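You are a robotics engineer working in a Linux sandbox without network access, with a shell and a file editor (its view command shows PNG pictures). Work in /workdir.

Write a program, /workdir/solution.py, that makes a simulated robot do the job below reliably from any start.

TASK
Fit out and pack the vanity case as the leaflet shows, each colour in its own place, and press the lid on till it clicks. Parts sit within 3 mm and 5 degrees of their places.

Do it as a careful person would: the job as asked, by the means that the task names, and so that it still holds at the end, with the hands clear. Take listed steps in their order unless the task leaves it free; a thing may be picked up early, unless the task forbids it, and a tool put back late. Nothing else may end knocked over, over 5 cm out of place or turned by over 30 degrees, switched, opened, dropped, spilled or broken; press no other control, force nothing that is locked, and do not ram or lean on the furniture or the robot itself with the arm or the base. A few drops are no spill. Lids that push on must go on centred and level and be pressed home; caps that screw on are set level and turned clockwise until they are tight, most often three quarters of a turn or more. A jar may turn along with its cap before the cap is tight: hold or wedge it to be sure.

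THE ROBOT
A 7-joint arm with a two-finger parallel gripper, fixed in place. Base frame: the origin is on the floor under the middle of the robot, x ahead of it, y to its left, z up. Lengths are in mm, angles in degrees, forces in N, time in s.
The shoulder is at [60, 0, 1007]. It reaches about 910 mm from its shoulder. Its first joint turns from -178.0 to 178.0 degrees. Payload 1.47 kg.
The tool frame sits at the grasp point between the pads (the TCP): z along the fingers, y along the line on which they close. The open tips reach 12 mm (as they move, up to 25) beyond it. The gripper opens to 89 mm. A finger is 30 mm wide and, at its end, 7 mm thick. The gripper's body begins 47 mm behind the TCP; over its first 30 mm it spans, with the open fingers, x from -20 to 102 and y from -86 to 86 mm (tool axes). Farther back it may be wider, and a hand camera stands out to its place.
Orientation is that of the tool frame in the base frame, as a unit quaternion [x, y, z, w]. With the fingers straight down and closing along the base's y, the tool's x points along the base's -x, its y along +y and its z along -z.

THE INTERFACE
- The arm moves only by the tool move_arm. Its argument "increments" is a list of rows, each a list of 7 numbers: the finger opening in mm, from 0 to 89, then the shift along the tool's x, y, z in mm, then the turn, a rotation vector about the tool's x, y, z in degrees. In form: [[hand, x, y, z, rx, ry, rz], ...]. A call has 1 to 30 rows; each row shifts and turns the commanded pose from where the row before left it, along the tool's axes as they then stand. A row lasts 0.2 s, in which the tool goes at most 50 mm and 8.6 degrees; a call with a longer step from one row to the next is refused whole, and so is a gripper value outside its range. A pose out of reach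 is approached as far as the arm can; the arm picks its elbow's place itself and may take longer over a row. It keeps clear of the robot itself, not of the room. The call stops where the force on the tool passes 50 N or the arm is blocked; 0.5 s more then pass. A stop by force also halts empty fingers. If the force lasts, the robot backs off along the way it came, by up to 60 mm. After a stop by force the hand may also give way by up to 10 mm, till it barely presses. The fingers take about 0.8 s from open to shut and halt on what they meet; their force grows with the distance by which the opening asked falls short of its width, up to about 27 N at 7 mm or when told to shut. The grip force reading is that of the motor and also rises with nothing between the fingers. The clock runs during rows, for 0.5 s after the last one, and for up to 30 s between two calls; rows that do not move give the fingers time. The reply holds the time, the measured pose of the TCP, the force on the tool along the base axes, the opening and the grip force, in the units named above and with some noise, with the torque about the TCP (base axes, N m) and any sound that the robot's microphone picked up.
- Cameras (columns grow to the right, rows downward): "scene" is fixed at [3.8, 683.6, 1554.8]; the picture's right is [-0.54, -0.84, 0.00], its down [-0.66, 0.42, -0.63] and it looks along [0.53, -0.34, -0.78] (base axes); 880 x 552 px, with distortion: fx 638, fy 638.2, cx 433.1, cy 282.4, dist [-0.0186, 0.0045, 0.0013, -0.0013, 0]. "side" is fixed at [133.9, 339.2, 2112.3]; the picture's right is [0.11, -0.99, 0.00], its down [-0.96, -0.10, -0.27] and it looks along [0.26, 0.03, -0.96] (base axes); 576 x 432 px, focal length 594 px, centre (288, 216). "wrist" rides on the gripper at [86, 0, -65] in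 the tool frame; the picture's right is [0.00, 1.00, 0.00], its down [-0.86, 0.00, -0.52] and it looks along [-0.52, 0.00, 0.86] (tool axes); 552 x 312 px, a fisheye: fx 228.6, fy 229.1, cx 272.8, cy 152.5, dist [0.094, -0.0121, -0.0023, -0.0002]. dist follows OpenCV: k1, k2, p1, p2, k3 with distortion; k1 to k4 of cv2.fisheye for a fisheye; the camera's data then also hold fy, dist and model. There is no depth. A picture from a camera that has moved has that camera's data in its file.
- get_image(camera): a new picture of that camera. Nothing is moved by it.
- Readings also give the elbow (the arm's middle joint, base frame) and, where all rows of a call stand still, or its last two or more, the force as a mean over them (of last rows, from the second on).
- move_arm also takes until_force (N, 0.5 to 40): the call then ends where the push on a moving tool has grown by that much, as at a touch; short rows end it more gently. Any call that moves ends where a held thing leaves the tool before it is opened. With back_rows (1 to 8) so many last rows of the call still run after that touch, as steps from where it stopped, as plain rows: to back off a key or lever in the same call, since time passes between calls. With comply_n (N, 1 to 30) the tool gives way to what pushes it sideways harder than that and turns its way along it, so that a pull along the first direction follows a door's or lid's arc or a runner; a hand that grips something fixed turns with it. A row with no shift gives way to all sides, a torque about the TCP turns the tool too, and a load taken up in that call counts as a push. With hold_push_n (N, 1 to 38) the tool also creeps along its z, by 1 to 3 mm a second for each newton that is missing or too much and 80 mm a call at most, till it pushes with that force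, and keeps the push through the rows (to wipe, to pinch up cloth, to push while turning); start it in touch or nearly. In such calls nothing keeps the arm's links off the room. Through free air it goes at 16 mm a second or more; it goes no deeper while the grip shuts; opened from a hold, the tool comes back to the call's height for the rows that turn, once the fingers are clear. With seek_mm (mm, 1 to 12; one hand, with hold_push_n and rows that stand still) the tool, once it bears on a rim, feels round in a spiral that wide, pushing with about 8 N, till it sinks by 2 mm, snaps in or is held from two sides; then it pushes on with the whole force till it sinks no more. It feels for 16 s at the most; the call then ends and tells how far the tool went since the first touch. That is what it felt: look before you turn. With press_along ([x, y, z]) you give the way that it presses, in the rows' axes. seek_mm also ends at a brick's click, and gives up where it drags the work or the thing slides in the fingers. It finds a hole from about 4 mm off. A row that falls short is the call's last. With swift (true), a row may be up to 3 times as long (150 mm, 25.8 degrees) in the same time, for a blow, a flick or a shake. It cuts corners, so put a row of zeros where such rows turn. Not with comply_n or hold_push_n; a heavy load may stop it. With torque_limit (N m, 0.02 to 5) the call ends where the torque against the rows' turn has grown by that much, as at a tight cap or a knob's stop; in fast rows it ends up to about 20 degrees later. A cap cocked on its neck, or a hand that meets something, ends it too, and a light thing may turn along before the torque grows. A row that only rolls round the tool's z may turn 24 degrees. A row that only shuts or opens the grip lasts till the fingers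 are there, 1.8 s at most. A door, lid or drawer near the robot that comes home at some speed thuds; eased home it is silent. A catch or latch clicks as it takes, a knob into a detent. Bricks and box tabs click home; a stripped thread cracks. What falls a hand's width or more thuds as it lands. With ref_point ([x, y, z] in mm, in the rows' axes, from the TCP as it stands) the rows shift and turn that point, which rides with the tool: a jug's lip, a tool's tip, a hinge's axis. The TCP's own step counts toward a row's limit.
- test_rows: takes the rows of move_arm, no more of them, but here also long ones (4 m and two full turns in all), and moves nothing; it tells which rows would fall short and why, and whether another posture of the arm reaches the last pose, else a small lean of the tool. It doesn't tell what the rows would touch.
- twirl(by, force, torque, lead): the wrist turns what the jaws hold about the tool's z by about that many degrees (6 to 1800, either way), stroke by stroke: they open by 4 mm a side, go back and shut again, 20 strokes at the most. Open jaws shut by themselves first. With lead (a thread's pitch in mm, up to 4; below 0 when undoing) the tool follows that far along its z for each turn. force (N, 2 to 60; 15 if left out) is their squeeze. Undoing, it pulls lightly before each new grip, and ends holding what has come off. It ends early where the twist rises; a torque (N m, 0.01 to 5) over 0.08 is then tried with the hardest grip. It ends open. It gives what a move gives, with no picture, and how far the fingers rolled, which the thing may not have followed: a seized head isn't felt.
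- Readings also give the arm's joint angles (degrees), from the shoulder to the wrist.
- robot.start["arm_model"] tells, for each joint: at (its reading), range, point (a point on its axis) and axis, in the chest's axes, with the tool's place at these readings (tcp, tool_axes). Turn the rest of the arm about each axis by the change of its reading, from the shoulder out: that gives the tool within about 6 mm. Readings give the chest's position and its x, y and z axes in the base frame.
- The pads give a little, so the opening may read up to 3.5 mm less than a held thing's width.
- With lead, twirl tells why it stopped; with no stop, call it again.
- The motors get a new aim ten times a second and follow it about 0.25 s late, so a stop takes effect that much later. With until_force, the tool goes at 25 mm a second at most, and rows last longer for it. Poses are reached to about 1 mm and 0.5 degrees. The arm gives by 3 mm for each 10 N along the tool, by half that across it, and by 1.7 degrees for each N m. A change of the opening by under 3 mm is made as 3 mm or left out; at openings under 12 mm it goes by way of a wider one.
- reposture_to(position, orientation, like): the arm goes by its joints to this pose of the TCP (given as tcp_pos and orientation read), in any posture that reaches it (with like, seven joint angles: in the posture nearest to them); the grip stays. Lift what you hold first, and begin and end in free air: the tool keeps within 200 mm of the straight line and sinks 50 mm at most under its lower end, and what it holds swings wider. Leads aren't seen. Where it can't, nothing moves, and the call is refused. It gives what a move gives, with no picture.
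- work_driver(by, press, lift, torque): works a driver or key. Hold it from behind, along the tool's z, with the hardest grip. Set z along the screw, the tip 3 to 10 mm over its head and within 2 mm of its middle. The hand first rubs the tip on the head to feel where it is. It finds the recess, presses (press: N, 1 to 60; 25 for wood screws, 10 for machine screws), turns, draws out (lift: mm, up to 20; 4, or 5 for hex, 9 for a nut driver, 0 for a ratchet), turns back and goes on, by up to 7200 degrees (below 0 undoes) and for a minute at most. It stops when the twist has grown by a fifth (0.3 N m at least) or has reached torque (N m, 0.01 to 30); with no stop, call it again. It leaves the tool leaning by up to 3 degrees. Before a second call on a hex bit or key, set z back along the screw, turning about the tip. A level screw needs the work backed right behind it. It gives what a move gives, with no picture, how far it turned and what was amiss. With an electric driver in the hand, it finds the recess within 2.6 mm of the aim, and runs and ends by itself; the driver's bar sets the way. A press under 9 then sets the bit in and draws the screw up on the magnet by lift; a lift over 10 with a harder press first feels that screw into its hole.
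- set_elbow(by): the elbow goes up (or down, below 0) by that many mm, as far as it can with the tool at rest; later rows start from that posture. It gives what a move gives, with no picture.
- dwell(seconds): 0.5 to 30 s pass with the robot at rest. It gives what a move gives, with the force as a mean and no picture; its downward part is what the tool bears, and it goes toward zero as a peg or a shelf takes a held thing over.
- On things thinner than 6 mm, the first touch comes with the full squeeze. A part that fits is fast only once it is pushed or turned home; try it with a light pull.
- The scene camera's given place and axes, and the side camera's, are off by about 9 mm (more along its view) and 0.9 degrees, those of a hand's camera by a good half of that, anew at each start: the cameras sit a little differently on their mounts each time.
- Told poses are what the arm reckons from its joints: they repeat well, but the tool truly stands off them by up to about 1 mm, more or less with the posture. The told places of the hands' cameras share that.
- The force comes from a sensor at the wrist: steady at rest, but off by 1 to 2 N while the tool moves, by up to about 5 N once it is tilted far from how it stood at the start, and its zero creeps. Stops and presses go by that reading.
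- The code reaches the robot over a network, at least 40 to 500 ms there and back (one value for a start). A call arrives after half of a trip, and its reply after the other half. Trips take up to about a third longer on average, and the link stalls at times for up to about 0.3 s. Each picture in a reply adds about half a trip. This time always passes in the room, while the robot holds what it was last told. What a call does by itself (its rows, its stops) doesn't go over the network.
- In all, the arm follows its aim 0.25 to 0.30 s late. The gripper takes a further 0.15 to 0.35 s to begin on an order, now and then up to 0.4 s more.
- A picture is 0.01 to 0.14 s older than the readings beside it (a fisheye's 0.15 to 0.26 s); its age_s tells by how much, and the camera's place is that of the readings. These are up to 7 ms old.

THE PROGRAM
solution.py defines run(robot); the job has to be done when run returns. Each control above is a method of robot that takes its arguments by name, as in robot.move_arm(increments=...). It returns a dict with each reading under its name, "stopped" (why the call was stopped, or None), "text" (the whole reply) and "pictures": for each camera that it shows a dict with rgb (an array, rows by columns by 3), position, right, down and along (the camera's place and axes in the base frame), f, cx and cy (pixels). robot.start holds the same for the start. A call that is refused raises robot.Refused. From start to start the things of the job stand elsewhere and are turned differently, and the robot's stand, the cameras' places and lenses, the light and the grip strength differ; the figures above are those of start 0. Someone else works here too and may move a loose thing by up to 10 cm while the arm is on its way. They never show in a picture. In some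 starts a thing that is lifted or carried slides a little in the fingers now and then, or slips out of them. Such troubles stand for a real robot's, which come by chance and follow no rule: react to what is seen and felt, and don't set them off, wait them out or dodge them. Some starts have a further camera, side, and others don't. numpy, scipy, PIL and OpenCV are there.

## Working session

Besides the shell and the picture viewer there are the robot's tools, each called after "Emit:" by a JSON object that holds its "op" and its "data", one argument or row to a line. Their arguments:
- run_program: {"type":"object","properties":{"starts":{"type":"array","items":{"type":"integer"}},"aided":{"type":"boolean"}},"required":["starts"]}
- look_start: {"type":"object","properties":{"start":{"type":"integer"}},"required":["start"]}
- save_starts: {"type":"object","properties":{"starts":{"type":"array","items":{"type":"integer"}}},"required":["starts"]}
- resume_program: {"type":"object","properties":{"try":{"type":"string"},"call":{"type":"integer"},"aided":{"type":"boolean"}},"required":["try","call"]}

Start 0 reads:
clock: 0.0
tcp_pos: [410.9, 102.4, 1073.3]
orientation: [0.001, 1.0, -0.001, 0.0]
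contact_force: [0.0, 0.0, 0.0]
moment: [0.0, 0.0, 0.0]
grip_width: 88.8
grip_force: 0.1
joint angles: [76.7, -34.6, -44.4, 119.9, -23.5, 86.7, -140.7]
elbow: [65.1, -139.9, 1269.9]
chest position: [-0.2, 0.0, 1007.1]
chest axes: [[1.0, -0.0002, 0.0], [0.0002, 1.0, 0.0], [0.0, 0.0, 1.0]]
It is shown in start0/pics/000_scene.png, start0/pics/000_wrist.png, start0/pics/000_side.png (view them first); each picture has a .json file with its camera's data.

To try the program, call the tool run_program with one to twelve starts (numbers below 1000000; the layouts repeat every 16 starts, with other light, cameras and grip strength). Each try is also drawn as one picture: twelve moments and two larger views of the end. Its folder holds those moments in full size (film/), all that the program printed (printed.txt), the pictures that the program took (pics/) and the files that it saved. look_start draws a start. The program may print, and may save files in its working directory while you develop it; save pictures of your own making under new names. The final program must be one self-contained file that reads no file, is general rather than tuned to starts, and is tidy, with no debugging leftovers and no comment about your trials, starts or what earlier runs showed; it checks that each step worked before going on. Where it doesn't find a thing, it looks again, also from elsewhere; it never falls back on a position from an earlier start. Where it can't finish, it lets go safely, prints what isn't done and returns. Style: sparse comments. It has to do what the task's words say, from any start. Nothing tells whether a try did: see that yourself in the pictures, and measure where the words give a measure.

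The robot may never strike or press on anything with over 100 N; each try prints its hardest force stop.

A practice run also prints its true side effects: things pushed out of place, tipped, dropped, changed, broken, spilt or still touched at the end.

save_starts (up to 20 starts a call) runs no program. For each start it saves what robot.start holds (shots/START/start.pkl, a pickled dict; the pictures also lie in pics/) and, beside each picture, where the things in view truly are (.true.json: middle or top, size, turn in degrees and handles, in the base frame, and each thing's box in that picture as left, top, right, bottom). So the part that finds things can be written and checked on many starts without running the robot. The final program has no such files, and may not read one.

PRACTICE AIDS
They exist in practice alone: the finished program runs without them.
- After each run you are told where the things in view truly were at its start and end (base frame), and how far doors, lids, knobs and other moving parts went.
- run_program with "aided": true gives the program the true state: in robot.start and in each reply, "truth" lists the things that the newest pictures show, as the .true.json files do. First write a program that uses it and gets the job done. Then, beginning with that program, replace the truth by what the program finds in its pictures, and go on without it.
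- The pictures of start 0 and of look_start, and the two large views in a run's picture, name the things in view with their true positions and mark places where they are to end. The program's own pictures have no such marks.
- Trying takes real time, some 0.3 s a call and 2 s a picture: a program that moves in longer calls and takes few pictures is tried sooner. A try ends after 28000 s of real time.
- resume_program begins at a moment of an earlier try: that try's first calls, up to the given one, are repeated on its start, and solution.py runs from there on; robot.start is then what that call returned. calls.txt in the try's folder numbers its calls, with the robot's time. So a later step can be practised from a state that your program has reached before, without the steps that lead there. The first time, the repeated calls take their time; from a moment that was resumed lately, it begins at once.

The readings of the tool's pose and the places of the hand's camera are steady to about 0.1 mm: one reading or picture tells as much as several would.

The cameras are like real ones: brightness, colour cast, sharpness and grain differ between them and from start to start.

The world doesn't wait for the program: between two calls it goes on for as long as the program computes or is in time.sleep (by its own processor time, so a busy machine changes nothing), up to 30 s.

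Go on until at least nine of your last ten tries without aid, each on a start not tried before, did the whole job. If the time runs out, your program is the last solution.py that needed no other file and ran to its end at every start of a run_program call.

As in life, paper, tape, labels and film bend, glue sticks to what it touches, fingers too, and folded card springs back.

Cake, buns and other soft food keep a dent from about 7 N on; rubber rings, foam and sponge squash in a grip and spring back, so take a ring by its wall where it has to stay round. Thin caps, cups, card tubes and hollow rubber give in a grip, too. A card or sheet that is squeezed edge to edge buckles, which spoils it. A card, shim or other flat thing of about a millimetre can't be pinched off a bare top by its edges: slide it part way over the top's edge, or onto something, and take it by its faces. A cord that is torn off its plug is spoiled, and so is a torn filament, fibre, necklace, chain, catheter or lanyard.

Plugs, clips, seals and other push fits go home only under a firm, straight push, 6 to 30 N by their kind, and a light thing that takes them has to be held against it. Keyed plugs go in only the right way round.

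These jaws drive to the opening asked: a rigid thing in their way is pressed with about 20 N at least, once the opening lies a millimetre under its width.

```bash
cd /workdir; ls -laR . | head -50; cat start0/pics/*.json; nproc; free -g; python3 -c "import cv2, scipy, numpy; print(cv2.__version__, scipy.__version__, numpy.__version__)"; python3 --version
```

```text
.:
total 16
drwxr-xr-x  4 agent agent 4096 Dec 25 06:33 .
drwxr-xr-x 22 root  root  4096 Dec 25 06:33 ..
drwxr-xr-x  2 agent agent 4096 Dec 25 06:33 pics
drwxr-xr-x  3 agent agent 4096 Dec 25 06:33 start0

./pics:
total 8
drwxr-xr-x 2 agent agent 4096 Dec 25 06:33 .
drwxr-xr-x 4 agent agent 4096 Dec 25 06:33 ..

./start0:
total 12
drwxr-xr-x 3 agent agent 4096 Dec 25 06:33 .
drwxr-xr-x 4 agent agent 4096 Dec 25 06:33 ..
drwxr-xr-x 2 agent agent 4096 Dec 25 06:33 pics

./start0/pics:
total 1344
drwxr-xr-x 2 agent agent   4096 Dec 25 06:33 .
drwxr-xr-x 3 agent agent   4096 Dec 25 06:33 ..
-rw-r--r-- 1 agent agent    274 Jan  1  1970 000_scene.json
-rw-r--r-- 1 agent agent 650887 Jan  1  1970 000_scene.png
-rw-r--r-- 1 agent agent    194 Jan  1  1970 000_side.json
-rw-r--r-- 1 agent agent 398161 Jan  1  1970 000_side.png
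-rw-r--r-- 1 agent agent    272 Jan  1  1970 000_wrist.json
-rw-r--r-- 1 agent agent 300061 Jan  1  1970 000_wrist.png
{"position": [3.8, 683.6, 1554.8], "right": [-0.5377, -0.8431, 0.0], "down": [-0.6564, 0.4187, -0.6275], "along": [0.5291, -0.3375, -0.7786], "f": 638.0, "cx": 433.1, "cy": 282.4, "fy": 638.2, "dist": [-0.0186, 0.0045, 0.0013, -0.0013, 0], "model": "radial", "age_s": 0.074}{"position": [133.9, 339.2, 2112.3], "right": [0.1053, -0.9944, 0.0], "down": [-0.9585, -0.1015, -0.2662], "along": [0.2648, 0.028, -0.9639], "f": 593.5, "cx": 288.0, "cy": 216.0, "age_s": 0.08}{"position": [325.2, 102.0, 1138.3], "right": [0.0018, 1.0, -0.0026], "down": [0.8559, -0.0003, 0.5172], "along": [0.5172, -0.0033, -0.8559], "f": 228.6, "cx": 272.8, "cy": 152.5, "fy": 229.1, "dist": [0.094, -0.0121, -0.0023, -0.0002], "model": "fisheye", "age_s": 0.231}2
               total        used        free      shared  buff/cache   available
Mem:               3           0           3           0           0           3
Swap:              0           0           0
4.12.0 1.16.1 2.3.5
Python 3.13.15
```

View /workdir/start0/pics/000_scene.png

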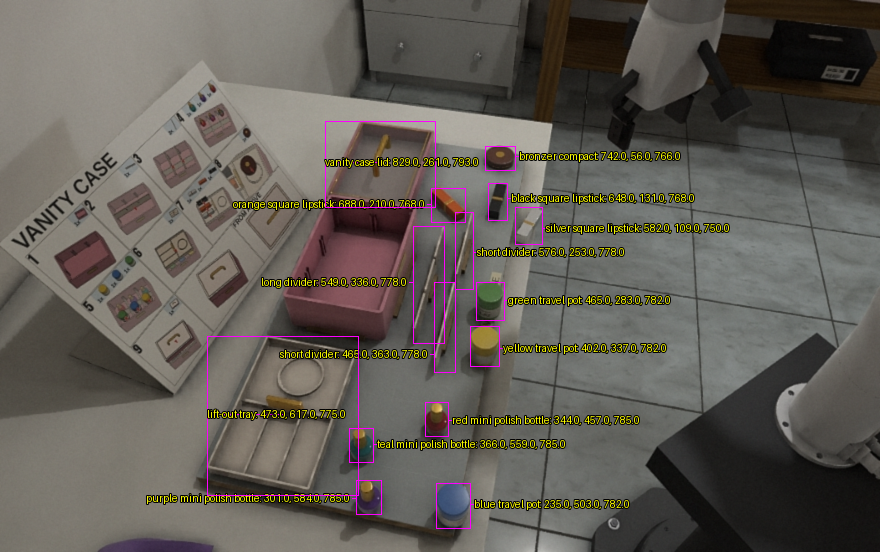

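View /workdir/start0/pics/000_wrist.png

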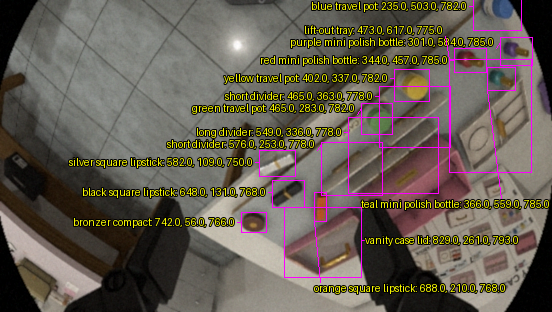

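View /workdir/start0/pics/000_side.png

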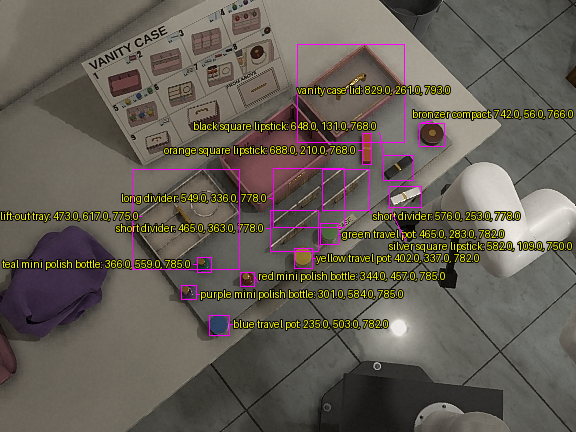

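Emit:
{"op": "save_starts", "data": {
  "starts": [0,1,2,3,4,5,6,7,8,9,10,11,12,13,14,15]
}}

```text
shots/0: start.pkl, pics/000_scene.true.json, pics/000_wrist.true.json, pics/000_side.true.json
shots/1: start.pkl, pics/000_scene.true.json, pics/000_wrist.true.json, pics/000_side.true.json
shots/2: start.pkl, pics/000_scene.true.json, pics/000_wrist.true.json, pics/000_side.true.json
shots/3: start.pkl, pics/000_scene.true.json, pics/000_wrist.true.json, pics/000_side.true.json
shots/4: start.pkl, pics/000_scene.true.json, pics/000_wrist.true.json, pics/000_side.true.json
shots/5: start.pkl, pics/000_scene.true.json, pics/000_wrist.true.json, pics/000_side.true.json
shots/6: start.pkl, pics/000_scene.true.json, pics/000_wrist.true.json, pics/000_side.true.json
shots/7: start.pkl, pics/000_scene.true.json, pics/000_wrist.true.json, pics/000_side.true.json
shots/8: start.pkl, pics/000_scene.true.json, pics/000_wrist.true.json, pics/000_side.true.json
shots/9: start.pkl, pics/000_scene.true.json, pics/000_wrist.true.json, pics/000_side.true.json
shots/10: start.pkl, pics/000_scene.true.json, pics/000_wrist.true.json, pics/000_side.true.json
shots/11: start.pkl, pics/000_scene.true.json, pics/000_wrist.true.json, pics/000_side.true.json
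shots/12: start.pkl, pics/000_scene.true.json, pics/000_wrist.true.json, pics/000_side.true.json
shots/13: start.pkl, pics/000_scene.true.json, pics/000_wrist.true.json, pics/000_side.true.json
shots/14: start.pkl, pics/000_scene.true.json, pics/000_wrist.true.json, pics/000_side.true.json
shots/15: start.pkl, pics/000_scene.true.json, pics/000_wrist.true.json, pics/000_side.true.json
```

```bash
cd /workdir; ls -R shots | head -40; cat shots/0/pics/*scene.true.json
```

```text
shots:
0
1
10
11
12
13
14
15
2
3
4
5
6
7
8
9

shots/0:
pics
start.pkl

shots/0/pics:
000_scene.json
000_scene.png
000_scene.true.json
000_side.json
000_side.png
000_side.true.json
000_wrist.json
000_wrist.png
000_wrist.true.json

shots/1:
pics
start.pkl

shots/1/pics:
000_scene.json
000_scene.png
{"time_s": 0.0, "things": [{"name": "long divider", "centre": [549.0, 336.0, 778.0], "size": [209.0, 3.0, 40.0], "yaw": -45.0, "tilt": 0, "foot_top_z": [758.0, 798.0], "box": [413, 226, 444, 343]}, {"name": "short divider", "centre": [465.0, 363.0, 778.0], "size": [139.0, 3.0, 40.0], "yaw": -45.0, "tilt": 0, "foot_top_z": [758.0, 798.0], "box": [434, 282, 455, 372]}, {"name": "short divider", "centre": [576.0, 253.0, 778.0], "size": [139.0, 3.0, 40.0], "yaw": -45.0, "tilt": 0, "foot_top_z": [758.0, 798.0], "box": [455, 212, 473, 289]}, {"name": "red mini polish bottle", "centre": [344.0, 457.0, 785.0], "size": [32.0, 32.0, 54.0], "yaw": -35.0, "tilt": 0, "foot_top_z": [758.0, 812.0], "box": [425, 402, 448, 436]}, {"name": "purple mini polish bottle", "centre": [301.0, 584.0, 785.0], "size": [32.0, 32.0, 54.0], "yaw": 46.0, "tilt": 0, "foot_top_z": [758.0, 812.0], "box": [356, 480, 381, 514]}, {"name": "teal mini polish bottle", "centre": [366.0, 559.0, 785.0], "size": [32.0, 32.0, 54.0], "yaw": 15.0, "tilt":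 0, "foot_top_z": [758.0, 812.0], "box": [349, 428, 373, 462]}, {"name": "green travel pot", "centre": [465.0, 283.0, 782.0], "size": [40.0, 40.0, 48.0], "yaw": -152.0, "tilt": 0, "foot_top_z": [758.0, 806.0], "box": [476, 282, 504, 320]}, {"name": "blue travel pot", "centre": [235.0, 503.0, 782.0], "size": [40.0, 40.0, 48.0], "yaw": 58.0, "tilt": 0, "foot_top_z": [758.0, 806.0], "box": [436, 483, 470, 528]}, {"name": "yellow travel pot", "centre": [402.0, 337.0, 782.0], "size": [40.0, 40.0, 48.0], "yaw": 87.0, "tilt": 0, "foot_top_z": [758.0, 806.0], "box": [470, 326, 499, 366]}, {"name": "lift-out tray", "centre": [473.0, 617.0, 775.0], "size": [208.0, 138.0, 34.0], "yaw": -45.0, "tilt": 0, "foot_top_z": [758.0, 792.0], "box": [207, 336, 358, 495]}, {"name": "black square lipstick", "centre": [648.0, 131.0, 768.0], "size": [74.0, 20.0, 20.0], "yaw": -47.0, "tilt": 0, "foot_top_z": [758.0, 778.0], "box": [488, 183, 507, 220]}, {"name": "orange square lipstick", "centre": [688.0, 210.0, 768.0], "size": [74.0, 20.0, 20.0], "yaw": 3.0, "tilt": 0, "foot_top_z": [758.0, 778.0], "box": [431, 188, 465, 222]}, {"name": "silver square lipstick", "centre": [582.0, 109.0, 750.0], "size": [74.0, 20.0, 20.0], "yaw": -61.0, "tilt": 90, "foot_top_z": [740.0, 760.0], "box": [515, 207, 542, 244]}, {"name": "bronzer compact", "centre": [742.0, 56.0, 766.0], "size": [56.0, 56.0, 17.0], "yaw": 39.0, "tilt": 0, "foot_top_z": [758.0, 775.0], "box": [485, 146, 515, 170]}, {"name": "vanity case lid", "centre": [829.0, 261.0, 793.0], "size": [220.0, 150.0, 70.0], "yaw": -45.0, "tilt": 0, "foot_top_z": [758.0, 828.0], "box": [325, 121, 435, 207]}]}
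```

```bash
cd /workdir; cat > t1.py <<'E'
import pickle, json, glob
import numpy as np
s=pickle.load(open('shots/0/start.pkl','rb'))
for k,v in s.items():
    if k=='pictures':
        for c,p in v.items(): print(c,{a:(b.shape if hasattr(b,'shape') and a=='rgb' else b) for a,b in p.items()})
    else: print(k,':',v)
for i in range(16):
    s=pickle.load(open(f'shots/{i}/start.pkl','rb'))
    print(i, s['tcp_pos'], s['orientation'], list(s['pictures']), s['pictures']['scene']['position'],s['pictures']['scene']['rgb'].shape, s['pictures']['wrist']['rgb'].shape)
    seen={}
    for c in s['pictures']:
        for t in json.load(open(f'shots/{i}/pics/000_{c}.true.json'))['things']:
            seen[(t['name'],tuple(t['centre']))]=t
    for t in seen.values(): print('   ',t['name'],t['centre'],t['size'],t['yaw'],t['tilt'],t['foot_top_z'], {k:v for k,v in t.items() if k not in ('name','centre','size','yaw','tilt','foot_top_z','box')} or '')
E
python3 t1.py | head -150
```

```text
stopped : None
text : clock: 0.0
tcp_pos: [410.9, 102.4, 1073.3]
orientation: [0.001, 1.0, -0.001, 0.0]
contact_force: [0.0, 0.0, 0.0]
moment: [0.0, 0.0, 0.0]
grip_width: 88.8
grip_force: 0.1
joint angles: [76.7, -34.6, -44.4, 119.9, -23.5, 86.7, -140.7]
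elbow: [65.1, -139.9, 1269.9]
chest position: [-0.2, 0.0, 1007.1]
chest axes: [[1.0, -0.0002, 0.0], [0.0002, 1.0, 0.0], [0.0, 0.0, 1.0]]
clock : 0.0
tcp_pos : [410.9, 102.4, 1073.3]
orientation : [0.001, 1.0, -0.001, 0.0]
contact_force : [0.0, 0.0, 0.0]
moment : [0.0, 0.0, 0.0]
grip_width : 88.8
grip_force : 0.1
joint angles : [76.7, -34.6, -44.4, 119.9, -23.5, 86.7, -140.7]
elbow : [65.1, -139.9, 1269.9]
chest position : [-0.2, 0.0, 1007.1]
chest axes : [[1.0, -0.0002, 0.0], [0.0002, 1.0, 0.0], [0.0, 0.0, 1.0]]
scene {'position': array([   3.8,  683.6, 1554.8]), 'right': array([-0.5377, -0.8431,  0.    ]), 'down': array([-0.6564,  0.4187, -0.6275]), 'along': array([ 0.5291, -0.3375, -0.7786]), 'f': 638.0, 'cx': 433.1, 'cy': 282.4, 'fy': 638.2, 'dist': array([-0.0186,  0.0045,  0.0013, -0.0013,  0.    ]), 'model': 'radial', 'age_s': 0.074, 'rgb': (552, 880, 3)}
wrist {'position': array([ 325.2,  102. , 1138.3]), 'right': array([ 0.0018,  1.    , -0.0026]), 'down': array([ 8.559e-01, -3.000e-04,  5.172e-01]), 'along': array([ 0.5172, -0.0033, -0.8559]), 'f': 228.6, 'cx': 272.8, 'cy': 152.5, 'fy': 229.1, 'dist': array([ 0.094 , -0.0121, -0.0023, -0.0002]), 'model': 'fisheye', 'age_s': 0.231, 'rgb': (312, 552, 3)}
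side {'position': array([ 133.9,  339.2, 2112.3]), 'right': array([ 0.1053, -0.9944,  0.    ]), 'down': array([-0.9585, -0.1015, -0.2662]), 'along': array([ 0.2648,  0.028 , -0.9639]), 'f': 593.5, 'cx': 288.0, 'cy': 216.0, 'age_s': 0.08, 'rgb': (432, 576, 3)}
arm_model : {'at': [76.66, -34.55, -44.42, 119.9, -23.51, 86.67, -140.66], 'range': [[-175.0, 175.0], [-116.0, 118.0], [-175.0, 175.0], [-3.0, 181.0], [-175.0, 175.0], [-95.0, 178.0], [-175.0, 175.0]], 'point': [[60.0, 0.0, 0.0], [60.0, 0.0, 0.0], [21.7, -161.7, 241.3], [64.5, -140.1, 262.6], [352.2, 54.9, 313.2], [352.2, 54.9, 313.2], [411.0, 102.8, 216.1]], 'axis': [[0.0, 0.0, 1.0], [-0.973, 0.2307, 0.0], [-0.1308, -0.5518, 0.8236], [-0.5619, 0.7257, 0.397], [0.7733, 0.6313, -0.0595], [-0.6325, 0.7746, -0.0014], [-0.0001, -0.0019, -1.0]], 'slides': [False, False, False, False, False, False, False], 'tcp': [411.0, 102.5, 66.3], 'tool_axes': [[-1.0, 0.0018, 0.0001], [0.0018, 1.0, -0.0019], [-0.0001, -0.0019, -1.0]]}
0 [410.9, 102.4, 1073.3] [0.001, 1.0, -0.001, 0.0] ['scene', 'wrist', 'side'] [   3.8  683.6 1554.8] (552, 880, 3) (312, 552, 3)
    long divider [549.0, 336.0, 778.0] [209.0, 3.0, 40.0] -45.0 0 [758.0, 798.0] 
    short divider [465.0, 363.0, 778.0] [139.0, 3.0, 40.0] -45.0 0 [758.0, 798.0] 
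    short divider [576.0, 253.0, 778.0] [139.0, 3.0, 40.0] -45.0 0 [758.0, 798.0] 
    red mini polish bottle [344.0, 457.0, 785.0] [32.0, 32.0, 54.0] -35.0 0 [758.0, 812.0] 
    purple mini polish bottle [301.0, 584.0, 785.0] [32.0, 32.0, 54.0] 46.0 0 [758.0, 812.0] 
    teal mini polish bottle [366.0, 559.0, 785.0] [32.0, 32.0, 54.0] 15.0 0 [758.0, 812.0] 
    green travel pot [465.0, 283.0, 782.0] [40.0, 40.0, 48.0] -152.0 0 [758.0, 806.0] 
    blue travel pot [235.0, 503.0, 782.0] [40.0, 40.0, 48.0] 58.0 0 [758.0, 806.0] 
    yellow travel pot [402.0, 337.0, 782.0] [40.0, 40.0, 48.0] 87.0 0 [758.0, 806.0] 
    lift-out tray [473.0, 617.0, 775.0] [208.0, 138.0, 34.0] -45.0 0 [758.0, 792.0] 
    black square lipstick [648.0, 131.0, 768.0] [74.0, 20.0, 20.0] -47.0 0 [758.0, 778.0] 
    orange square lipstick [688.0, 210.0, 768.0] [74.0, 20.0, 20.0] 3.0 0 [758.0, 778.0] 
    silver square lipstick [582.0, 109.0, 750.0] [74.0, 20.0, 20.0] -61.0 90 [740.0, 760.0] 
    bronzer compact [742.0, 56.0, 766.0] [56.0, 56.0, 17.0] 39.0 0 [758.0, 775.0] 
    vanity case lid [829.0, 261.0, 793.0] [220.0, 150.0, 70.0] -45.0 0 [758.0, 828.0] 
1 [363.6, 347.5, 1041.6] [0.0, 1.0, 0.0, 0.0] ['scene', 'wrist', 'side'] [-238.3  477.  1376.1] (552, 880, 3) (312, 552, 3)
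    long divider [513.0, 301.0, 778.0] [209.0, 3.0, 40.0] -45.0 0 [758.0, 798.0] 
    short divider [430.0, 328.0, 778.0] [139.0, 3.0, 40.0] -45.0 0 [758.0, 798.0] 
    short divider [540.0, 218.0, 778.0] [139.0, 3.0, 40.0] -45.0 0 [758.0, 798.0] 
    red mini polish bottle [313.0, 480.0, 785.0] [32.0, 32.0, 54.0] 38.0 0 [758.0, 812.0] 
    purple mini polish bottle [406.0, 423.0, 785.0] [32.0, 32.0, 54.0] 133.0 0 [758.0, 812.0] 
    teal mini polish bottle [266.0, 554.0, 785.0] [32.0, 32.0, 54.0] 176.0 0 [758.0, 812.0] 
    green travel pot [330.0, 393.0, 782.0] [40.0, 40.0, 48.0] -45.0 0 [758.0, 806.0] 
    blue travel pot [214.0, 481.0, 782.0] [40.0, 40.0, 48.0] -15.0 0 [758.0, 806.0] 
    yellow travel pot [280.0, 443.0, 782.0] [40.0, 40.0, 48.0] -45.0 0 [758.0, 806.0] 
    lift-out tray [438.0, 582.0, 775.0] [208.0, 138.0, 34.0] -45.0 0 [758.0, 792.0] 
    black square lipstick [428.0, 257.0, 768.0] [74.0, 20.0, 20.0] 149.0 0 [758.0, 778.0] 
    orange square lipstick [657.0, 206.0, 768.0] [74.0, 20.0, 20.0] -43.0 0 [758.0, 778.0] 
    silver square lipstick [602.0, 83.0, 768.0] [74.0, 20.0, 20.0] 35.0 0 [758.0, 778.0] 
    bronzer compact [780.0, 28.0, 759.0] [56.0, 56.0, 17.0] 52.0 27 [737.0, 781.0] 
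    vanity case lid [794.0, 225.0, 793.0] [220.0, 150.0, 70.0] -45.0 0 [758.0, 828.0] 
    vanity case work board [556.0, 344.0, 755.0] [730.0, 340.0, 30.0] -45.0 0 [740.0, 770.0] 
2 [213.1, 453.1, 1092.1] [0.0, 1.0, 0.0, 0.0] ['scene', 'wrist', 'side'] [ 676.7 -899.6 1596.2] (552, 880, 3) (312, 552, 3)
    long divider [584.0, 160.0, 778.0] [209.0, 3.0, 40.0] -45.0 0 [758.0, 798.0] 
    short divider [501.0, 187.0, 778.0] [139.0, 3.0, 40.0] -45.0 0 [758.0, 798.0] 
    short divider [611.0, 76.0, 778.0] [139.0, 3.0, 40.0] -45.0 0 [758.0, 798.0] 
    red mini polish bottle [397.0, 215.0, 785.0] [32.0, 32.0, 54.0] 128.0 0 [758.0, 812.0] 
    purple mini polish bottle [304.0, 261.0, 767.0] [32.0, 32.0, 54.0] -49.0 0 [740.0, 794.0] 
    teal mini polish bottle [436.0, 178.0, 785.0] [32.0, 32.0, 54.0] 147.0 0 [758.0, 812.0] 
    green travel pot [489.0, 141.0, 782.0] [40.0, 40.0, 48.0] 114.0 0 [758.0, 806.0] 
    blue travel pot [363.0, 408.0, 782.0] [40.0, 40.0, 48.0] 165.0 0 [758.0, 806.0] 
    yellow travel pot [459.0, 323.0, 782.0] [40.0, 40.0, 48.0] 65.0 0 [758.0, 806.0] 
    lift-out tray [509.0, 440.0, 775.0] [208.0, 138.0, 34.0] -45.0 0 [758.0, 792.0] 
    black square lipstick [692.0, -84.0, 768.0] [74.0, 20.0, 20.0] -100.0 0 [758.0, 778.0] 
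    orange square lipstick [734.0, 24.0, 768.0] [74.0, 20.0, 20.0] 13.0 0 [758.0, 778.0] 
    silver square lipstick [571.0, -26.0, 750.0] [74.0, 20.0, 20.0] 130.0 90 [740.0, 760.0] 
    bronzer compact [793.0, -131.0, 766.0] [56.0, 56.0, 17.0] 87.0 0 [758.0, 775.0] 
    vanity case lid [865.0, 84.0, 793.0] [220.0, 150.0, 70.0] -45.0 0 [758.0, 828.0] Traceback (most recent call last):
  File "/workdir/t1.py", line 15, in <module>
    for t in seen.values(): print('   ',t['name'],t['centre'],t['size'],t['yaw'],t['tilt'],t['foot_top_z'], {k:v for k,v in t.items() if k not in ('name','centre','size','yaw','tilt','foot_top_z','box')} or '')
                                                              ~^^^^^^^^
KeyError: 'size'
```

```bash
cd /workdir; cat > mont.py <<'E'
import cv2, numpy as np, sys
def mont(files,out,cols=2,scale=1):
    ims=[cv2.imread(f) for f in files]
    h=max(i.shape[0] for i in ims); w=max(i.shape[1] for i in ims)
    rows=(len(ims)+cols-1)//cols
    M=np.zeros((rows*h,cols*w,3),np.uint8)
    for k,i in enumerate(ims):
        M[k//cols*h:k//cols*h+i.shape[0],k%cols*w:k%cols*w+i.shape[1]]=i
    if scale!=1: M=cv2.resize(M,None,fx=scale,fy=scale,interpolation=cv2.INTER_CUBIC if scale>1 else cv2.INTER_AREA)
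    cv2.imwrite(out,M)
if __name__=='__main__':
    mont(sys.argv[4:],sys.argv[1],int(sys.argv[2]),float(sys.argv[3]))
E
mkdir -p v; for g in 0 1 2 3; do python3 mont.py v/sc$g.png 2 1 $(for k in 0 1 2 3; do echo shots/$((g*4+k))/pics/000_scene.png; done); done
```

```text
(no output)
```

View /workdir/v/sc0.png

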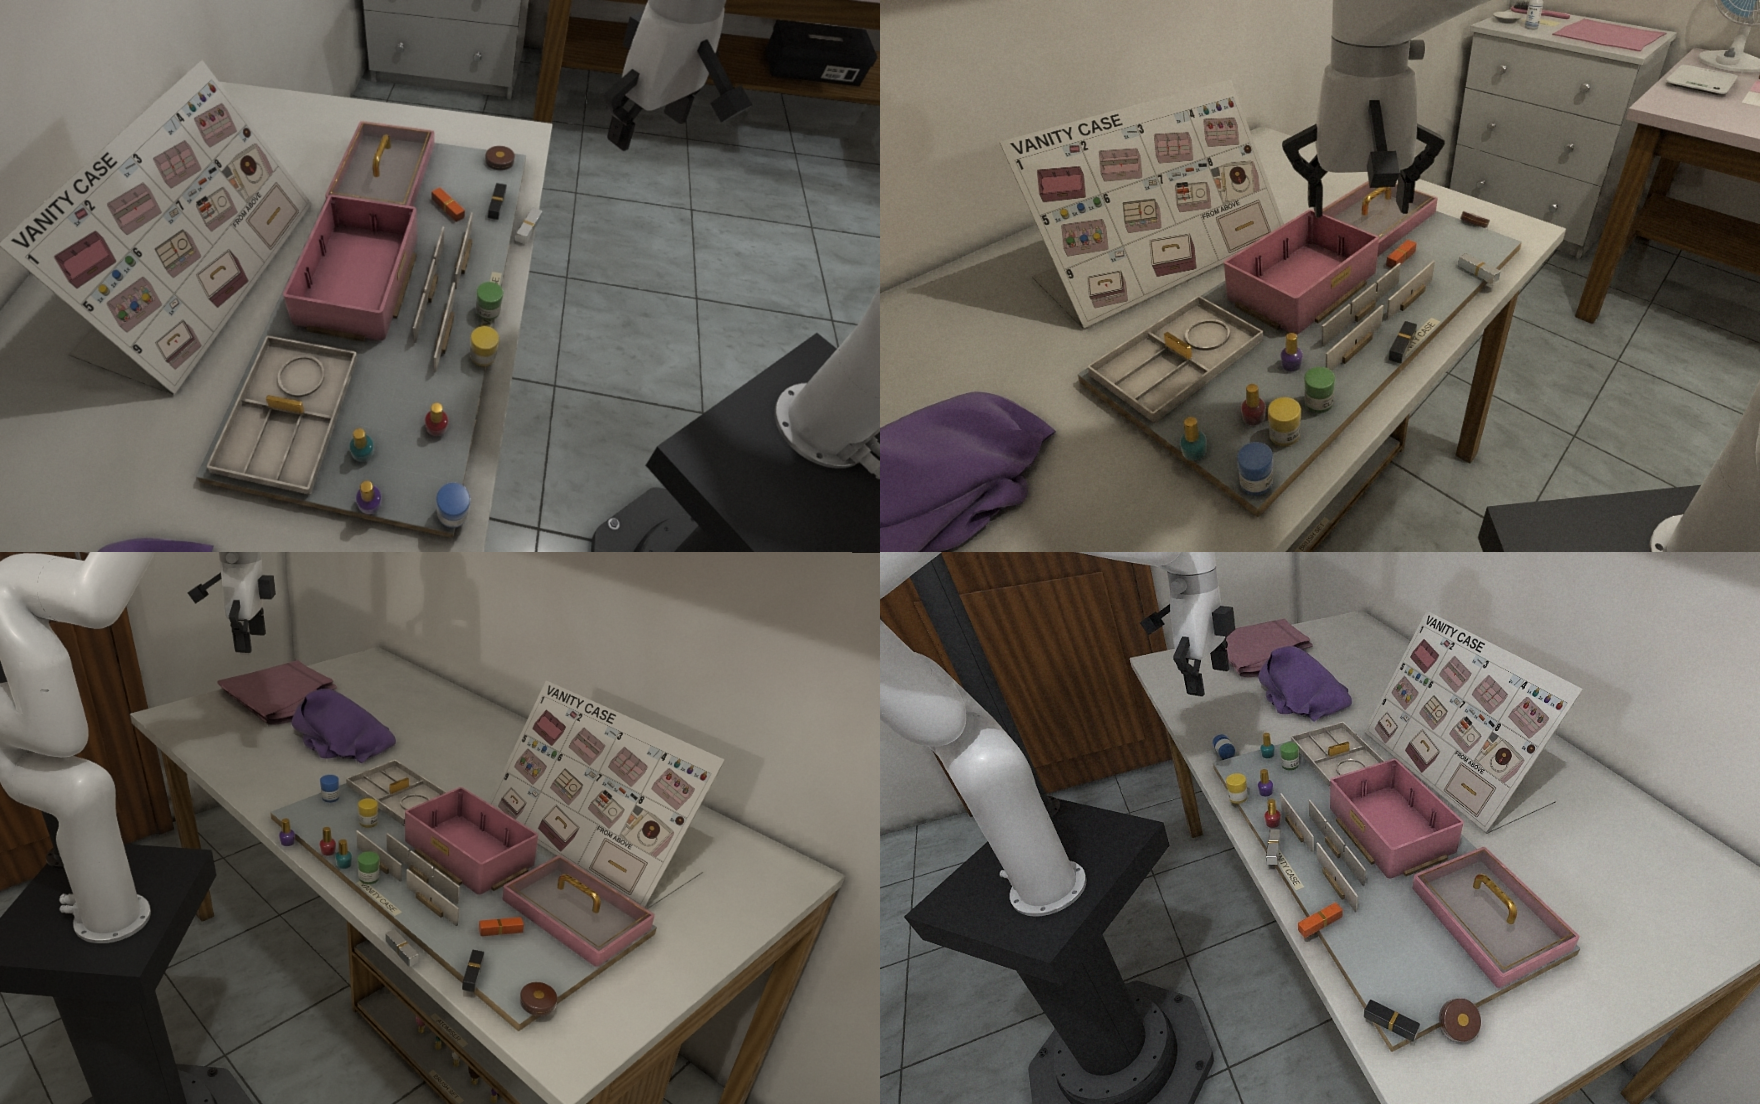

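```bash
cd /workdir; cat > t1.py <<'E'
import pickle, json, glob
import numpy as np
for i in range(16):
    s=pickle.load(open(f'shots/{i}/start.pkl','rb'))
    seen={}
    for c in s['pictures']:
        for t in json.load(open(f'shots/{i}/pics/000_{c}.true.json'))['things']:
            seen[(t['name'],tuple(t.get('centre',t.get('top',[]))))]=t
    ld=[t for t in seen.values() if t['name']=='long divider'][0]
    a=np.radians(ld['yaw']); R=np.array([[np.cos(a),-np.sin(a)],[np.sin(a),np.cos(a)]])
    print(i, s['tcp_pos'], s['orientation'], list(s['pictures']), s['pictures']['scene']['position'], 'LD',ld['centre'],ld['yaw'], s['chest position'])
    for t in seen.values():
        if 'size' not in t: print('   ??',t); continue
        l=R.T@(np.array(t['centre'][:2])-ld['centre'][:2])
        print('   %-26s'%t['name'],np.round(l).astype(int),t['centre'][2],(t['yaw']-ld['yaw']+180)%360-180,'TILT %d'%t['tilt'] if t['tilt'] else '',t['foot_top_z'] if t['foot_top_z'][0]!=758 else '', {k:v for k,v in t.items() if k not in ('name','centre','size','yaw','tilt','foot_top_z','box')} or '')
E
python3 t1.py > v/all.txt; grep -v -e 'long divider' v/all.txt | grep -v -e "short divider" -e "lift-out" -e "case lid"; echo; grep -e "short divider" -e "lift-out" -e "case lid" v/all.txt | sort | uniq -c
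```

```text
0 [410.9, 102.4, 1073.3] [0.001, 1.0, -0.001, 0.0] ['scene', 'wrist', 'side'] [   3.8  683.6 1554.8] LD [549.0, 336.0, 778.0] -45.0 [-0.2, 0.0, 1007.1]
   red mini polish bottle     [-231  -59] 785.0 10.0   
   purple mini polish bottle  [-351    0] 785.0 91.0   
   teal mini polish bottle    [-287   28] 785.0 60.0   
   green travel pot           [-22 -97] 782.0 -107.0   
   blue travel pot            [-340 -104] 782.0 103.0   
   yellow travel pot          [-105 -103] 782.0 132.0   
   black square lipstick      [215 -75] 768.0 -2.0   
   orange square lipstick     [187   9] 768.0 48.0   
   silver square lipstick     [ 184 -137] 750.0 -16.0 TILT 90 [740.0, 760.0] 
   bronzer compact            [334 -62] 766.0 84.0   
1 [363.6, 347.5, 1041.6] [0.0, 1.0, 0.0, 0.0] ['scene', 'wrist', 'side'] [-238.3  477.  1376.1] LD [513.0, 301.0, 778.0] -45.0 [-0.1, -0.0, 1006.9]
   red mini polish bottle     [-268  -15] 785.0 83.0   
   purple mini polish bottle  [-162   11] 785.0 178.0   
   teal mini polish bottle    [-354    4] 785.0 -139.0   
   green travel pot           [-194  -64] 782.0 0.0   
   blue travel pot            [-339  -84] 782.0 30.0   
   yellow travel pot          [-265  -64] 782.0 0.0   
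   black square lipstick      [-29 -91] 768.0 -166.0   
   orange square lipstick     [169  35] 768.0 2.0   
   silver square lipstick     [217 -91] 768.0 80.0   
   bronzer compact            [382  -4] 759.0 97.0 TILT 27 [737.0, 781.0] 
   vanity case work board     [ 0 61] 755.0 0.0  [740.0, 770.0] 
2 [213.1, 453.1, 1092.1] [0.0, 1.0, 0.0, 0.0] ['scene', 'wrist', 'side'] [ 676.7 -899.6 1596.2] LD [584.0, 160.0, 778.0] -45.0 [-0.0, -0.1, 1007.2]
   red mini polish bottle     [-171  -93] 785.0 173.0   
   purple mini polish bottle  [-269 -127] 767.0 -4.0  [740.0, 794.0] 
   teal mini polish bottle    [-117  -92] 785.0 -168.0   
   green travel pot           [-54 -81] 782.0 159.0   
   blue travel pot            [-332   19] 782.0 -150.0   
   yellow travel pot          [-204   27] 782.0 110.0   
   black square lipstick      [249 -96] 768.0 -55.0   
   orange square lipstick     [202  10] 768.0 58.0   
   silver square lipstick     [ 122 -141] 750.0 175.0 TILT 90 [740.0, 760.0] 
   bronzer compact            [354 -58] 766.0 132.0   
   ?? {'name': 'purple pyjama shorts', 'centre': [321.0, 725.0, 773.0], 'corners': [[286.0, 838.0, 741.0], [203.0, 712.0, 774.0], [400.0, 593.0, 742.0], [466.0, 695.0, 743.0]], 'top_z': 855.0, 'own_corners': [[282.0, 700.0, 741.0], [379.0, 615.0, 741.0], [453.0, 689.0, 746.0], [366.0, 812.0, 742.0]], 'lies_open': 0.18, 'neck': [389.0, 686.0, 741.0], 'box': [0, 136, 91, 226]}
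3 [250.6, 324.4, 1016.1] [-0.001, 1.0, 0.0, 0.001] ['scene', 'wrist', 'side'] [ 702.3 -467.6 1460.8] LD [513.0, 230.0, 778.0] -45.0 [-0.1, -0.0, 1006.9]
   red mini polish bottle     [-117  -71] 785.0 -172.0   
   purple mini polish bottle  [-212  -47] 785.0 79.0   
   teal mini polish bottle    [-334   11] 785.0 0.0   
   green travel pot           [-275   37] 782.0 107.0   
   blue travel pot            [-410  -66] 760.0 -87.0 TILT 88 [732.0, 788.0] 
   yellow travel pot          [-221 -103] 782.0 -22.0   
   black square lipstick      [337 -95] 768.0 -147.0   
   orange square lipstick     [ 141 -101] 768.0 -82.0   
   silver square lipstick     [ -47 -100] 768.0 -28.0   
   bronzer compact            [376  -8] 761.0 -11.0 TILT 33 [737.0, 785.0] 
   vanity case work board     [ 0 61] 755.0 0.0  [740.0, 770.0] 
4 [195.8, 318.5, 1112.2] [-0.001, 1.0, -0.001, 0.001] ['scene', 'wrist', 'side'] [-181.9  741.  1360.5] LD [513.0, 301.0, 778.0] -45.0 [-0.0, 0.1, 1007.0]
   red mini polish bottle     [-275   37] 785.0 -28.0   
   purple mini polish bottle  [-165   36] 785.0 -56.0   
   teal mini polish bottle    [-354   24] 785.0 -44.0   
   green travel pot           [-197 -107] 782.0 -150.0   
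   blue travel pot            [-411  -77] 759.0 -92.0 TILT 88 [732.0, 787.0] 
   yellow travel pot          [-265  -64] 782.0 0.0   
   black square lipstick      [-30 -71] 768.0 -2.0   
   orange square lipstick     [ 114 -105] 768.0 -127.0   
   silver square lipstick     [245  37] 768.0 -175.0   
   bronzer compact            [ 320 -125] 760.0 -139.0 TILT 28 [733.0, 786.0] 
5 [370.1, 129.4, 1093.1] [0.001, 1.0, -0.001, 0.0] ['scene', 'wrist', 'side'] [-234.7  531.  1378.8] LD [443.0, 160.0, 778.0] -45.0 [0.0, -0.0, 1006.9]
   red mini polish bottle     [-123  -89] 785.0 84.0   
   purple mini polish bottle  [ -16 -105] 785.0 76.0   
   teal mini polish bottle    [-228   23] 785.0 83.0   
   green travel pot           [-195  -65] 782.0 0.0   
   blue travel pot            [-153   -4] 782.0 172.0   
   yellow travel pot          [-265  -66] 782.0 0.0   
   black square lipstick      [ 170 -116] 766.0 106.0 TILT 27 [740.0, 793.0] 
   orange square lipstick     [215  24] 768.0 2.0   
   silver square lipstick     [235 -78] 768.0 119.0   
   bronzer compact            [ 322 -108] 766.0 -23.0   
   vanity case                [  0 120] 793.0 0.0   
6 [37.9, 414.0, 1053.9] [0.0, 1.0, 0.0, 0.0] ['scene', 'wrist', 'side'] [ 591.  -489.2 1576.8] LD [372.0, 230.0, 778.0] -45.0 [-0.0, -0.1, 1006.8]
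   red mini polish bottle     [-374 -124] 767.0 -47.0  [740.0, 794.0] 
   purple mini polish bottle  [-293  -91] 785.0 -122.0   
   teal mini polish bottle    [-262   -1] 785.0 -151.0   
   green travel pot           [-132  -84] 782.0 -1.0   
   blue travel pot            [-411  -53] 759.0 -91.0 TILT 88 [732.0, 787.0] 
   yellow travel pot          [-13 -95] 782.0 27.0   
   black square lipstick      [ 76 -99] 768.0 -100.0   
   orange square lipstick     [250  -1] 768.0 110.0   
   silver square lipstick     [ 377 -138] 750.0 -179.0 TILT 90 [740.0, 760.0] 
   bronzer compact            [328 -10] 766.0 -115.0   
7 [412.5, 39.0, 1019.3] [0.001, 1.0, 0.0, 0.0] ['scene', 'wrist', 'side'] [-220.9  428.4 1384.6] LD [549.0, 195.0, 778.0] -45.0 [-0.0, -0.0, 1007.0]
   red mini polish bottle     [ -41 -126] 767.0 166.0  [740.0, 794.0] 
   purple mini polish bottle  [-260  -16] 785.0 179.0   
   teal mini polish bottle    [-363   29] 785.0 -40.0   
   green travel pot           [-138    1] 782.0 179.0   
   blue travel pot            [-404  -93] 760.0 -88.0 TILT 88 [731.0, 789.0] 
   yellow travel pot          [-194  -65] 782.0 -24.0   
   black square lipstick      [ 247 -141] 750.0 -180.0 TILT 90 [740.0, 760.0] 
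   orange square lipstick     [ 375 -108] 764.0 5.0 TILT 23 [740.0, 788.0] 
   silver square lipstick     [233  19] 768.0 154.0   
   bronzer compact            [363 -35] 766.0 32.0   
   vanity case work board     [ 0 59] 755.0 0.0  [740.0, 770.0] 
8 [94.6, 457.7, 1118.7] [0.0, 1.0, 0.0, 0.0] ['scene', 'wrist', 'side'] [  47.4  535.4 1705.7] LD [549.0, 266.0, 778.0] -45.0 [-0.0, 0.1, 1007.1]
   red mini polish bottle     [-283   41] 785.0 -150.0   
   purple mini polish bottle  [-170  223] 785.0 -31.0   
   teal mini polish bottle    [-142  -81] 785.0 -105.0   
   green travel pot           [-195  -65] 782.0 0.0   
   blue travel pot            [-407 -103] 759.0 -92.0 TILT 88 [730.0, 789.0] 
   yellow travel pot          [-352    0] 782.0 151.0   
   black square lipstick      [317  38] 768.0 172.0   
   orange square lipstick     [330 -49] 768.0 -8.0   
   silver square lipstick     [177  83] 768.0 52.0   
   bronzer compact            [ 226 -105] 766.0 141.0   
9 [490.1, 47.0, 1014.7] [0.001, 1.0, 0.0, 0.0] ['scene', 'wrist', 'side'] [-177.2  308.1 1503.3] LD [549.0, 195.0, 778.0] -45.0 [-0.1, -0.1, 1007.0]
   red mini polish bottle     [-112  -80] 785.0 109.0   
   purple mini polish bottle  [ -6 -95] 785.0 -90.0   
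   teal mini polish bottle    [-249 -107] 785.0 -131.0   
   green travel pot           [-409   -4] 759.0 -89.0 TILT 88 [736.0, 783.0] 
   blue travel pot            [-412  -98] 759.0 91.0 TILT 88 [730.0, 789.0] 
   yellow travel pot          [-208    6] 782.0 55.0   
   black square lipstick      [ 192 -100] 768.0 94.0   
   orange square lipstick     [ 321 -143] 750.0 3.0 TILT 90 [740.0, 760.0] 
   silver square lipstick     [228  14] 768.0 179.0   
   bronzer compact            [  81 -103] 766.0 35.0   
   vanity case work board     [ 0 59] 755.0 0.0  [740.0, 770.0] 
10 [399.2, 180.3, 1059.8] [0.0, 1.0, 0.002, 0.0] ['scene', 'wrist', 'side'] [ 979.7 -424.5 1404.7] LD [549.0, 266.0, 778.0] -45.0 [0.0, 0.1, 1006.9]
   red mini polish bottle     [-191  160] 785.0 76.0   
   purple mini polish bottle  [-139  -96] 785.0 -131.0   
   teal mini polish bottle    [-335   10] 785.0 0.0   
   green travel pot           [-204  -48] 782.0 44.0   
   blue travel pot            [-193   93] 782.0 144.0   
   yellow travel pot          [-285 -108] 782.0 -19.0   
   black square lipstick      [166  21] 768.0 172.0   
   orange square lipstick     [ 342 -105] 768.0 -21.0   
   silver square lipstick     [ 142 -144] 750.0 178.0 TILT 90 [740.0, 760.0] 
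   bronzer compact            [248 -77] 766.0 -87.0   
   vanity case work board     [ 0 59] 755.0 0.0  [740.0, 770.0] 
11 [81.9, 507.6, 1073.0] [0.0, 1.0, 0.0, 0.0] ['scene', 'wrist', 'side'] [ 546.8 -790.7 1619.3] LD [513.0, 301.0, 778.0] -45.0 [0.0, -0.0, 1007.0]
   red mini polish bottle     [ -30 -109] 785.0 14.0   
   purple mini polish bottle  [-233   30] 785.0 165.0   
   teal mini polish bottle    [-331  -72] 785.0 -147.0   
   green travel pot           [-328   -6] 782.0 31.0   
   blue travel pot            [-88 -83] 782.0 -146.0   
   yellow travel pot          [-223  -56] 782.0 -51.0   
   black square lipstick      [ 358 -107] 768.0 -4.0   
   orange square lipstick     [ 28 -93] 768.0 96.0   
   silver square lipstick     [ 138 -131] 750.0 179.0 TILT 90 [740.0, 760.0] 
   bronzer compact            [218 -16] 766.0 41.0   
12 [371.6, 276.3, 1106.5] [-0.002, 1.0, 0.0, 0.001] ['scene', 'wrist', 'side'] [ 782.  -624.5 1884.8] LD [584.0, 230.0, 778.0] -45.0 [-0.1, -0.1, 1007.0]
   red mini polish bottle     [ -69 -103] 785.0 161.0   
   purple mini polish bottle  [-195   35] 785.0 -40.0   
   teal mini polish bottle    [-320    2] 785.0 51.0   
   green travel pot           [-254   -8] 782.0 100.0   
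   blue travel pot            [-335  -65] 782.0 0.0   
   yellow travel pot          [-219 -102] 782.0 -45.0   
   black square lipstick      [ 151 -103] 768.0 -150.0   
   orange square lipstick     [363  17] 768.0 26.0   
   silver square lipstick     [239 -66] 768.0 132.0   
   bronzer compact            [  50 -125] 760.0 164.0 TILT 27 [736.0, 783.0] 
   vanity case work board     [ 0 61] 755.0 0.0  [740.0, 770.0] 
13 [107.7, 482.3, 1109.4] [0.0, 1.0, -0.001, 0.0] ['scene', 'wrist', 'side'] [ 658.2 -348.3 1682.2] LD [407.0, 195.0, 778.0] -45.0 [-0.0, 0.1, 1007.0]
   red mini polish bottle     [-206  -86] 785.0 -178.0   
   purple mini polish bottle  [-195   31] 785.0 34.0   
   teal mini polish bottle    [-269  -37] 785.0 -9.0   
   green travel pot           [ -96 -102] 782.0 -83.0   
   blue travel pot            [-412  -78] 759.0 -80.0 TILT 88 [736.0, 783.0] 
   yellow travel pot          [-253   25] 782.0 89.0   
   black square lipstick      [ 140 -116] 766.0 107.0 TILT 27 [740.0, 792.0] 
   orange square lipstick     [ -8 -91] 768.0 -94.0   
   silver square lipstick     [184  62] 768.0 80.0   
   bronzer compact            [337 -43] 766.0 133.0   
   ?? {'name': 'purple pyjama shorts', 'centre': [144.0, 760.0, 773.0], 'corners': [[109.0, 874.0, 741.0], [26.0, 747.0, 774.0], [223.0, 629.0, 742.0], [289.0, 730.0, 743.0]], 'top_z': 855.0, 'own_corners': [[105.0, 736.0, 741.0], [203.0, 650.0, 741.0], [276.0, 725.0, 746.0], [189.0, 848.0, 742.0]], 'lies_open': 0.18, 'neck': [212.0, 721.0, 741.0], 'box': [473, 204, 576, 299]}
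14 [379.4, 98.1, 1070.8] [0.0, 1.0, 0.0, 0.0] ['scene', 'wrist', 'side'] [ 325.1 -520.  1423.2] LD [407.0, 266.0, 778.0] -45.0 [0.0, 0.0, 1006.9]
   red mini polish bottle     [-211  123] 785.0 48.0   
   purple mini polish bottle  [-176  193] 785.0 153.0   
   teal mini polish bottle    [-334   11] 785.0 0.0   
   green travel pot           [-146   50] 782.0 168.0   
   blue travel pot            [-254  -98] 782.0 -111.0   
   yellow travel pot          [-122  -98] 782.0 -170.0   
   black square lipstick      [ 173 -106] 768.0 -60.0   
   orange square lipstick     [171  68] 768.0 133.0   
   silver square lipstick     [175 195] 768.0 -48.0   
   bronzer compact            [347   6] 766.0 -88.0   
   vanity case work board     [ 1 60] 755.0 0.0  [740.0, 770.0] 
15 [436.6, 307.3, 1017.8] [0.0, 1.0, 0.0, 0.0] ['scene', 'wrist', 'side'] [ 527.8 -588.6 1865.3] LD [549.0, 336.0, 778.0] -45.0 [-0.0, 0.1, 1007.1]
   red mini polish bottle     [-265   11] 785.0 0.0   
   purple mini polish bottle  [-169   29] 785.0 6.0   
   teal mini polish bottle    [-245  -66] 785.0 52.0   
   green travel pot           [ -94 -100] 782.0 -107.0   
   blue travel pot            [-174  -85] 782.0 -178.0   
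   yellow travel pot          [-414  -67] 759.0 92.0 TILT 88 [730.0, 789.0] 
   black square lipstick      [ 23 -98] 768.0 133.0   
   orange square lipstick     [228 -89] 768.0 -25.0   
   silver square lipstick     [ 139 -105] 768.0 163.0   
   bronzer compact            [379 -45] 760.0 57.0 TILT 28 [734.0, 785.0] 
   vanity case work board     [-1 60] 755.0 0.0  [740.0, 770.0] 

      1    lift-out tray              [-251  145] 775.0 0.0   
      1    lift-out tray              [-252  144] 775.0 0.0   
      4    lift-out tray              [-252  145] 775.0 0.0   
      5    lift-out tray              [-252  146] 775.0 0.0   
      1    lift-out tray              [-279  151] 775.0 -5.0   
      1    lift-out tray              [-297  151] 775.0 -168.0   
      1    lift-out tray              [-319  146] 775.0 -179.0   
      1    lift-out tray              [-328  163] 775.0 -93.0   
      1    lift-out tray              [-346  155] 775.0 85.0   
     16    short divider              [ 78 -40] 778.0 0.0   
     16    short divider              [-78 -40] 778.0 0.0   
      1    vanity case lid            [250  93] 793.0 -5.0   
      1    vanity case lid            [251 145] 793.0 0.0   
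      3    vanity case lid            [252 144] 793.0 0.0   
      3    vanity case lid            [252 145] 793.0 0.0   
      2    vanity case lid            [252 146] 793.0 0.0   
      1    vanity case lid            [310 141] 793.0 8.0   
      1    vanity case lid            [311 184] 790.0 87.0 TILT 7 [740.0, 840.0] 
      1    vanity case lid            [327 152] 793.0 173.0   
      1    vanity case lid            [344 193] 789.0 -88.0 TILT 6 [740.0, 837.0] 
      1    vanity case lid            [349 174] 789.0 92.0 TILT 7 [740.0, 837.0] 
      1    vanity case lid            [372 103] 792.0 178.0 TILT 9 [740.0, 845.0] 
```

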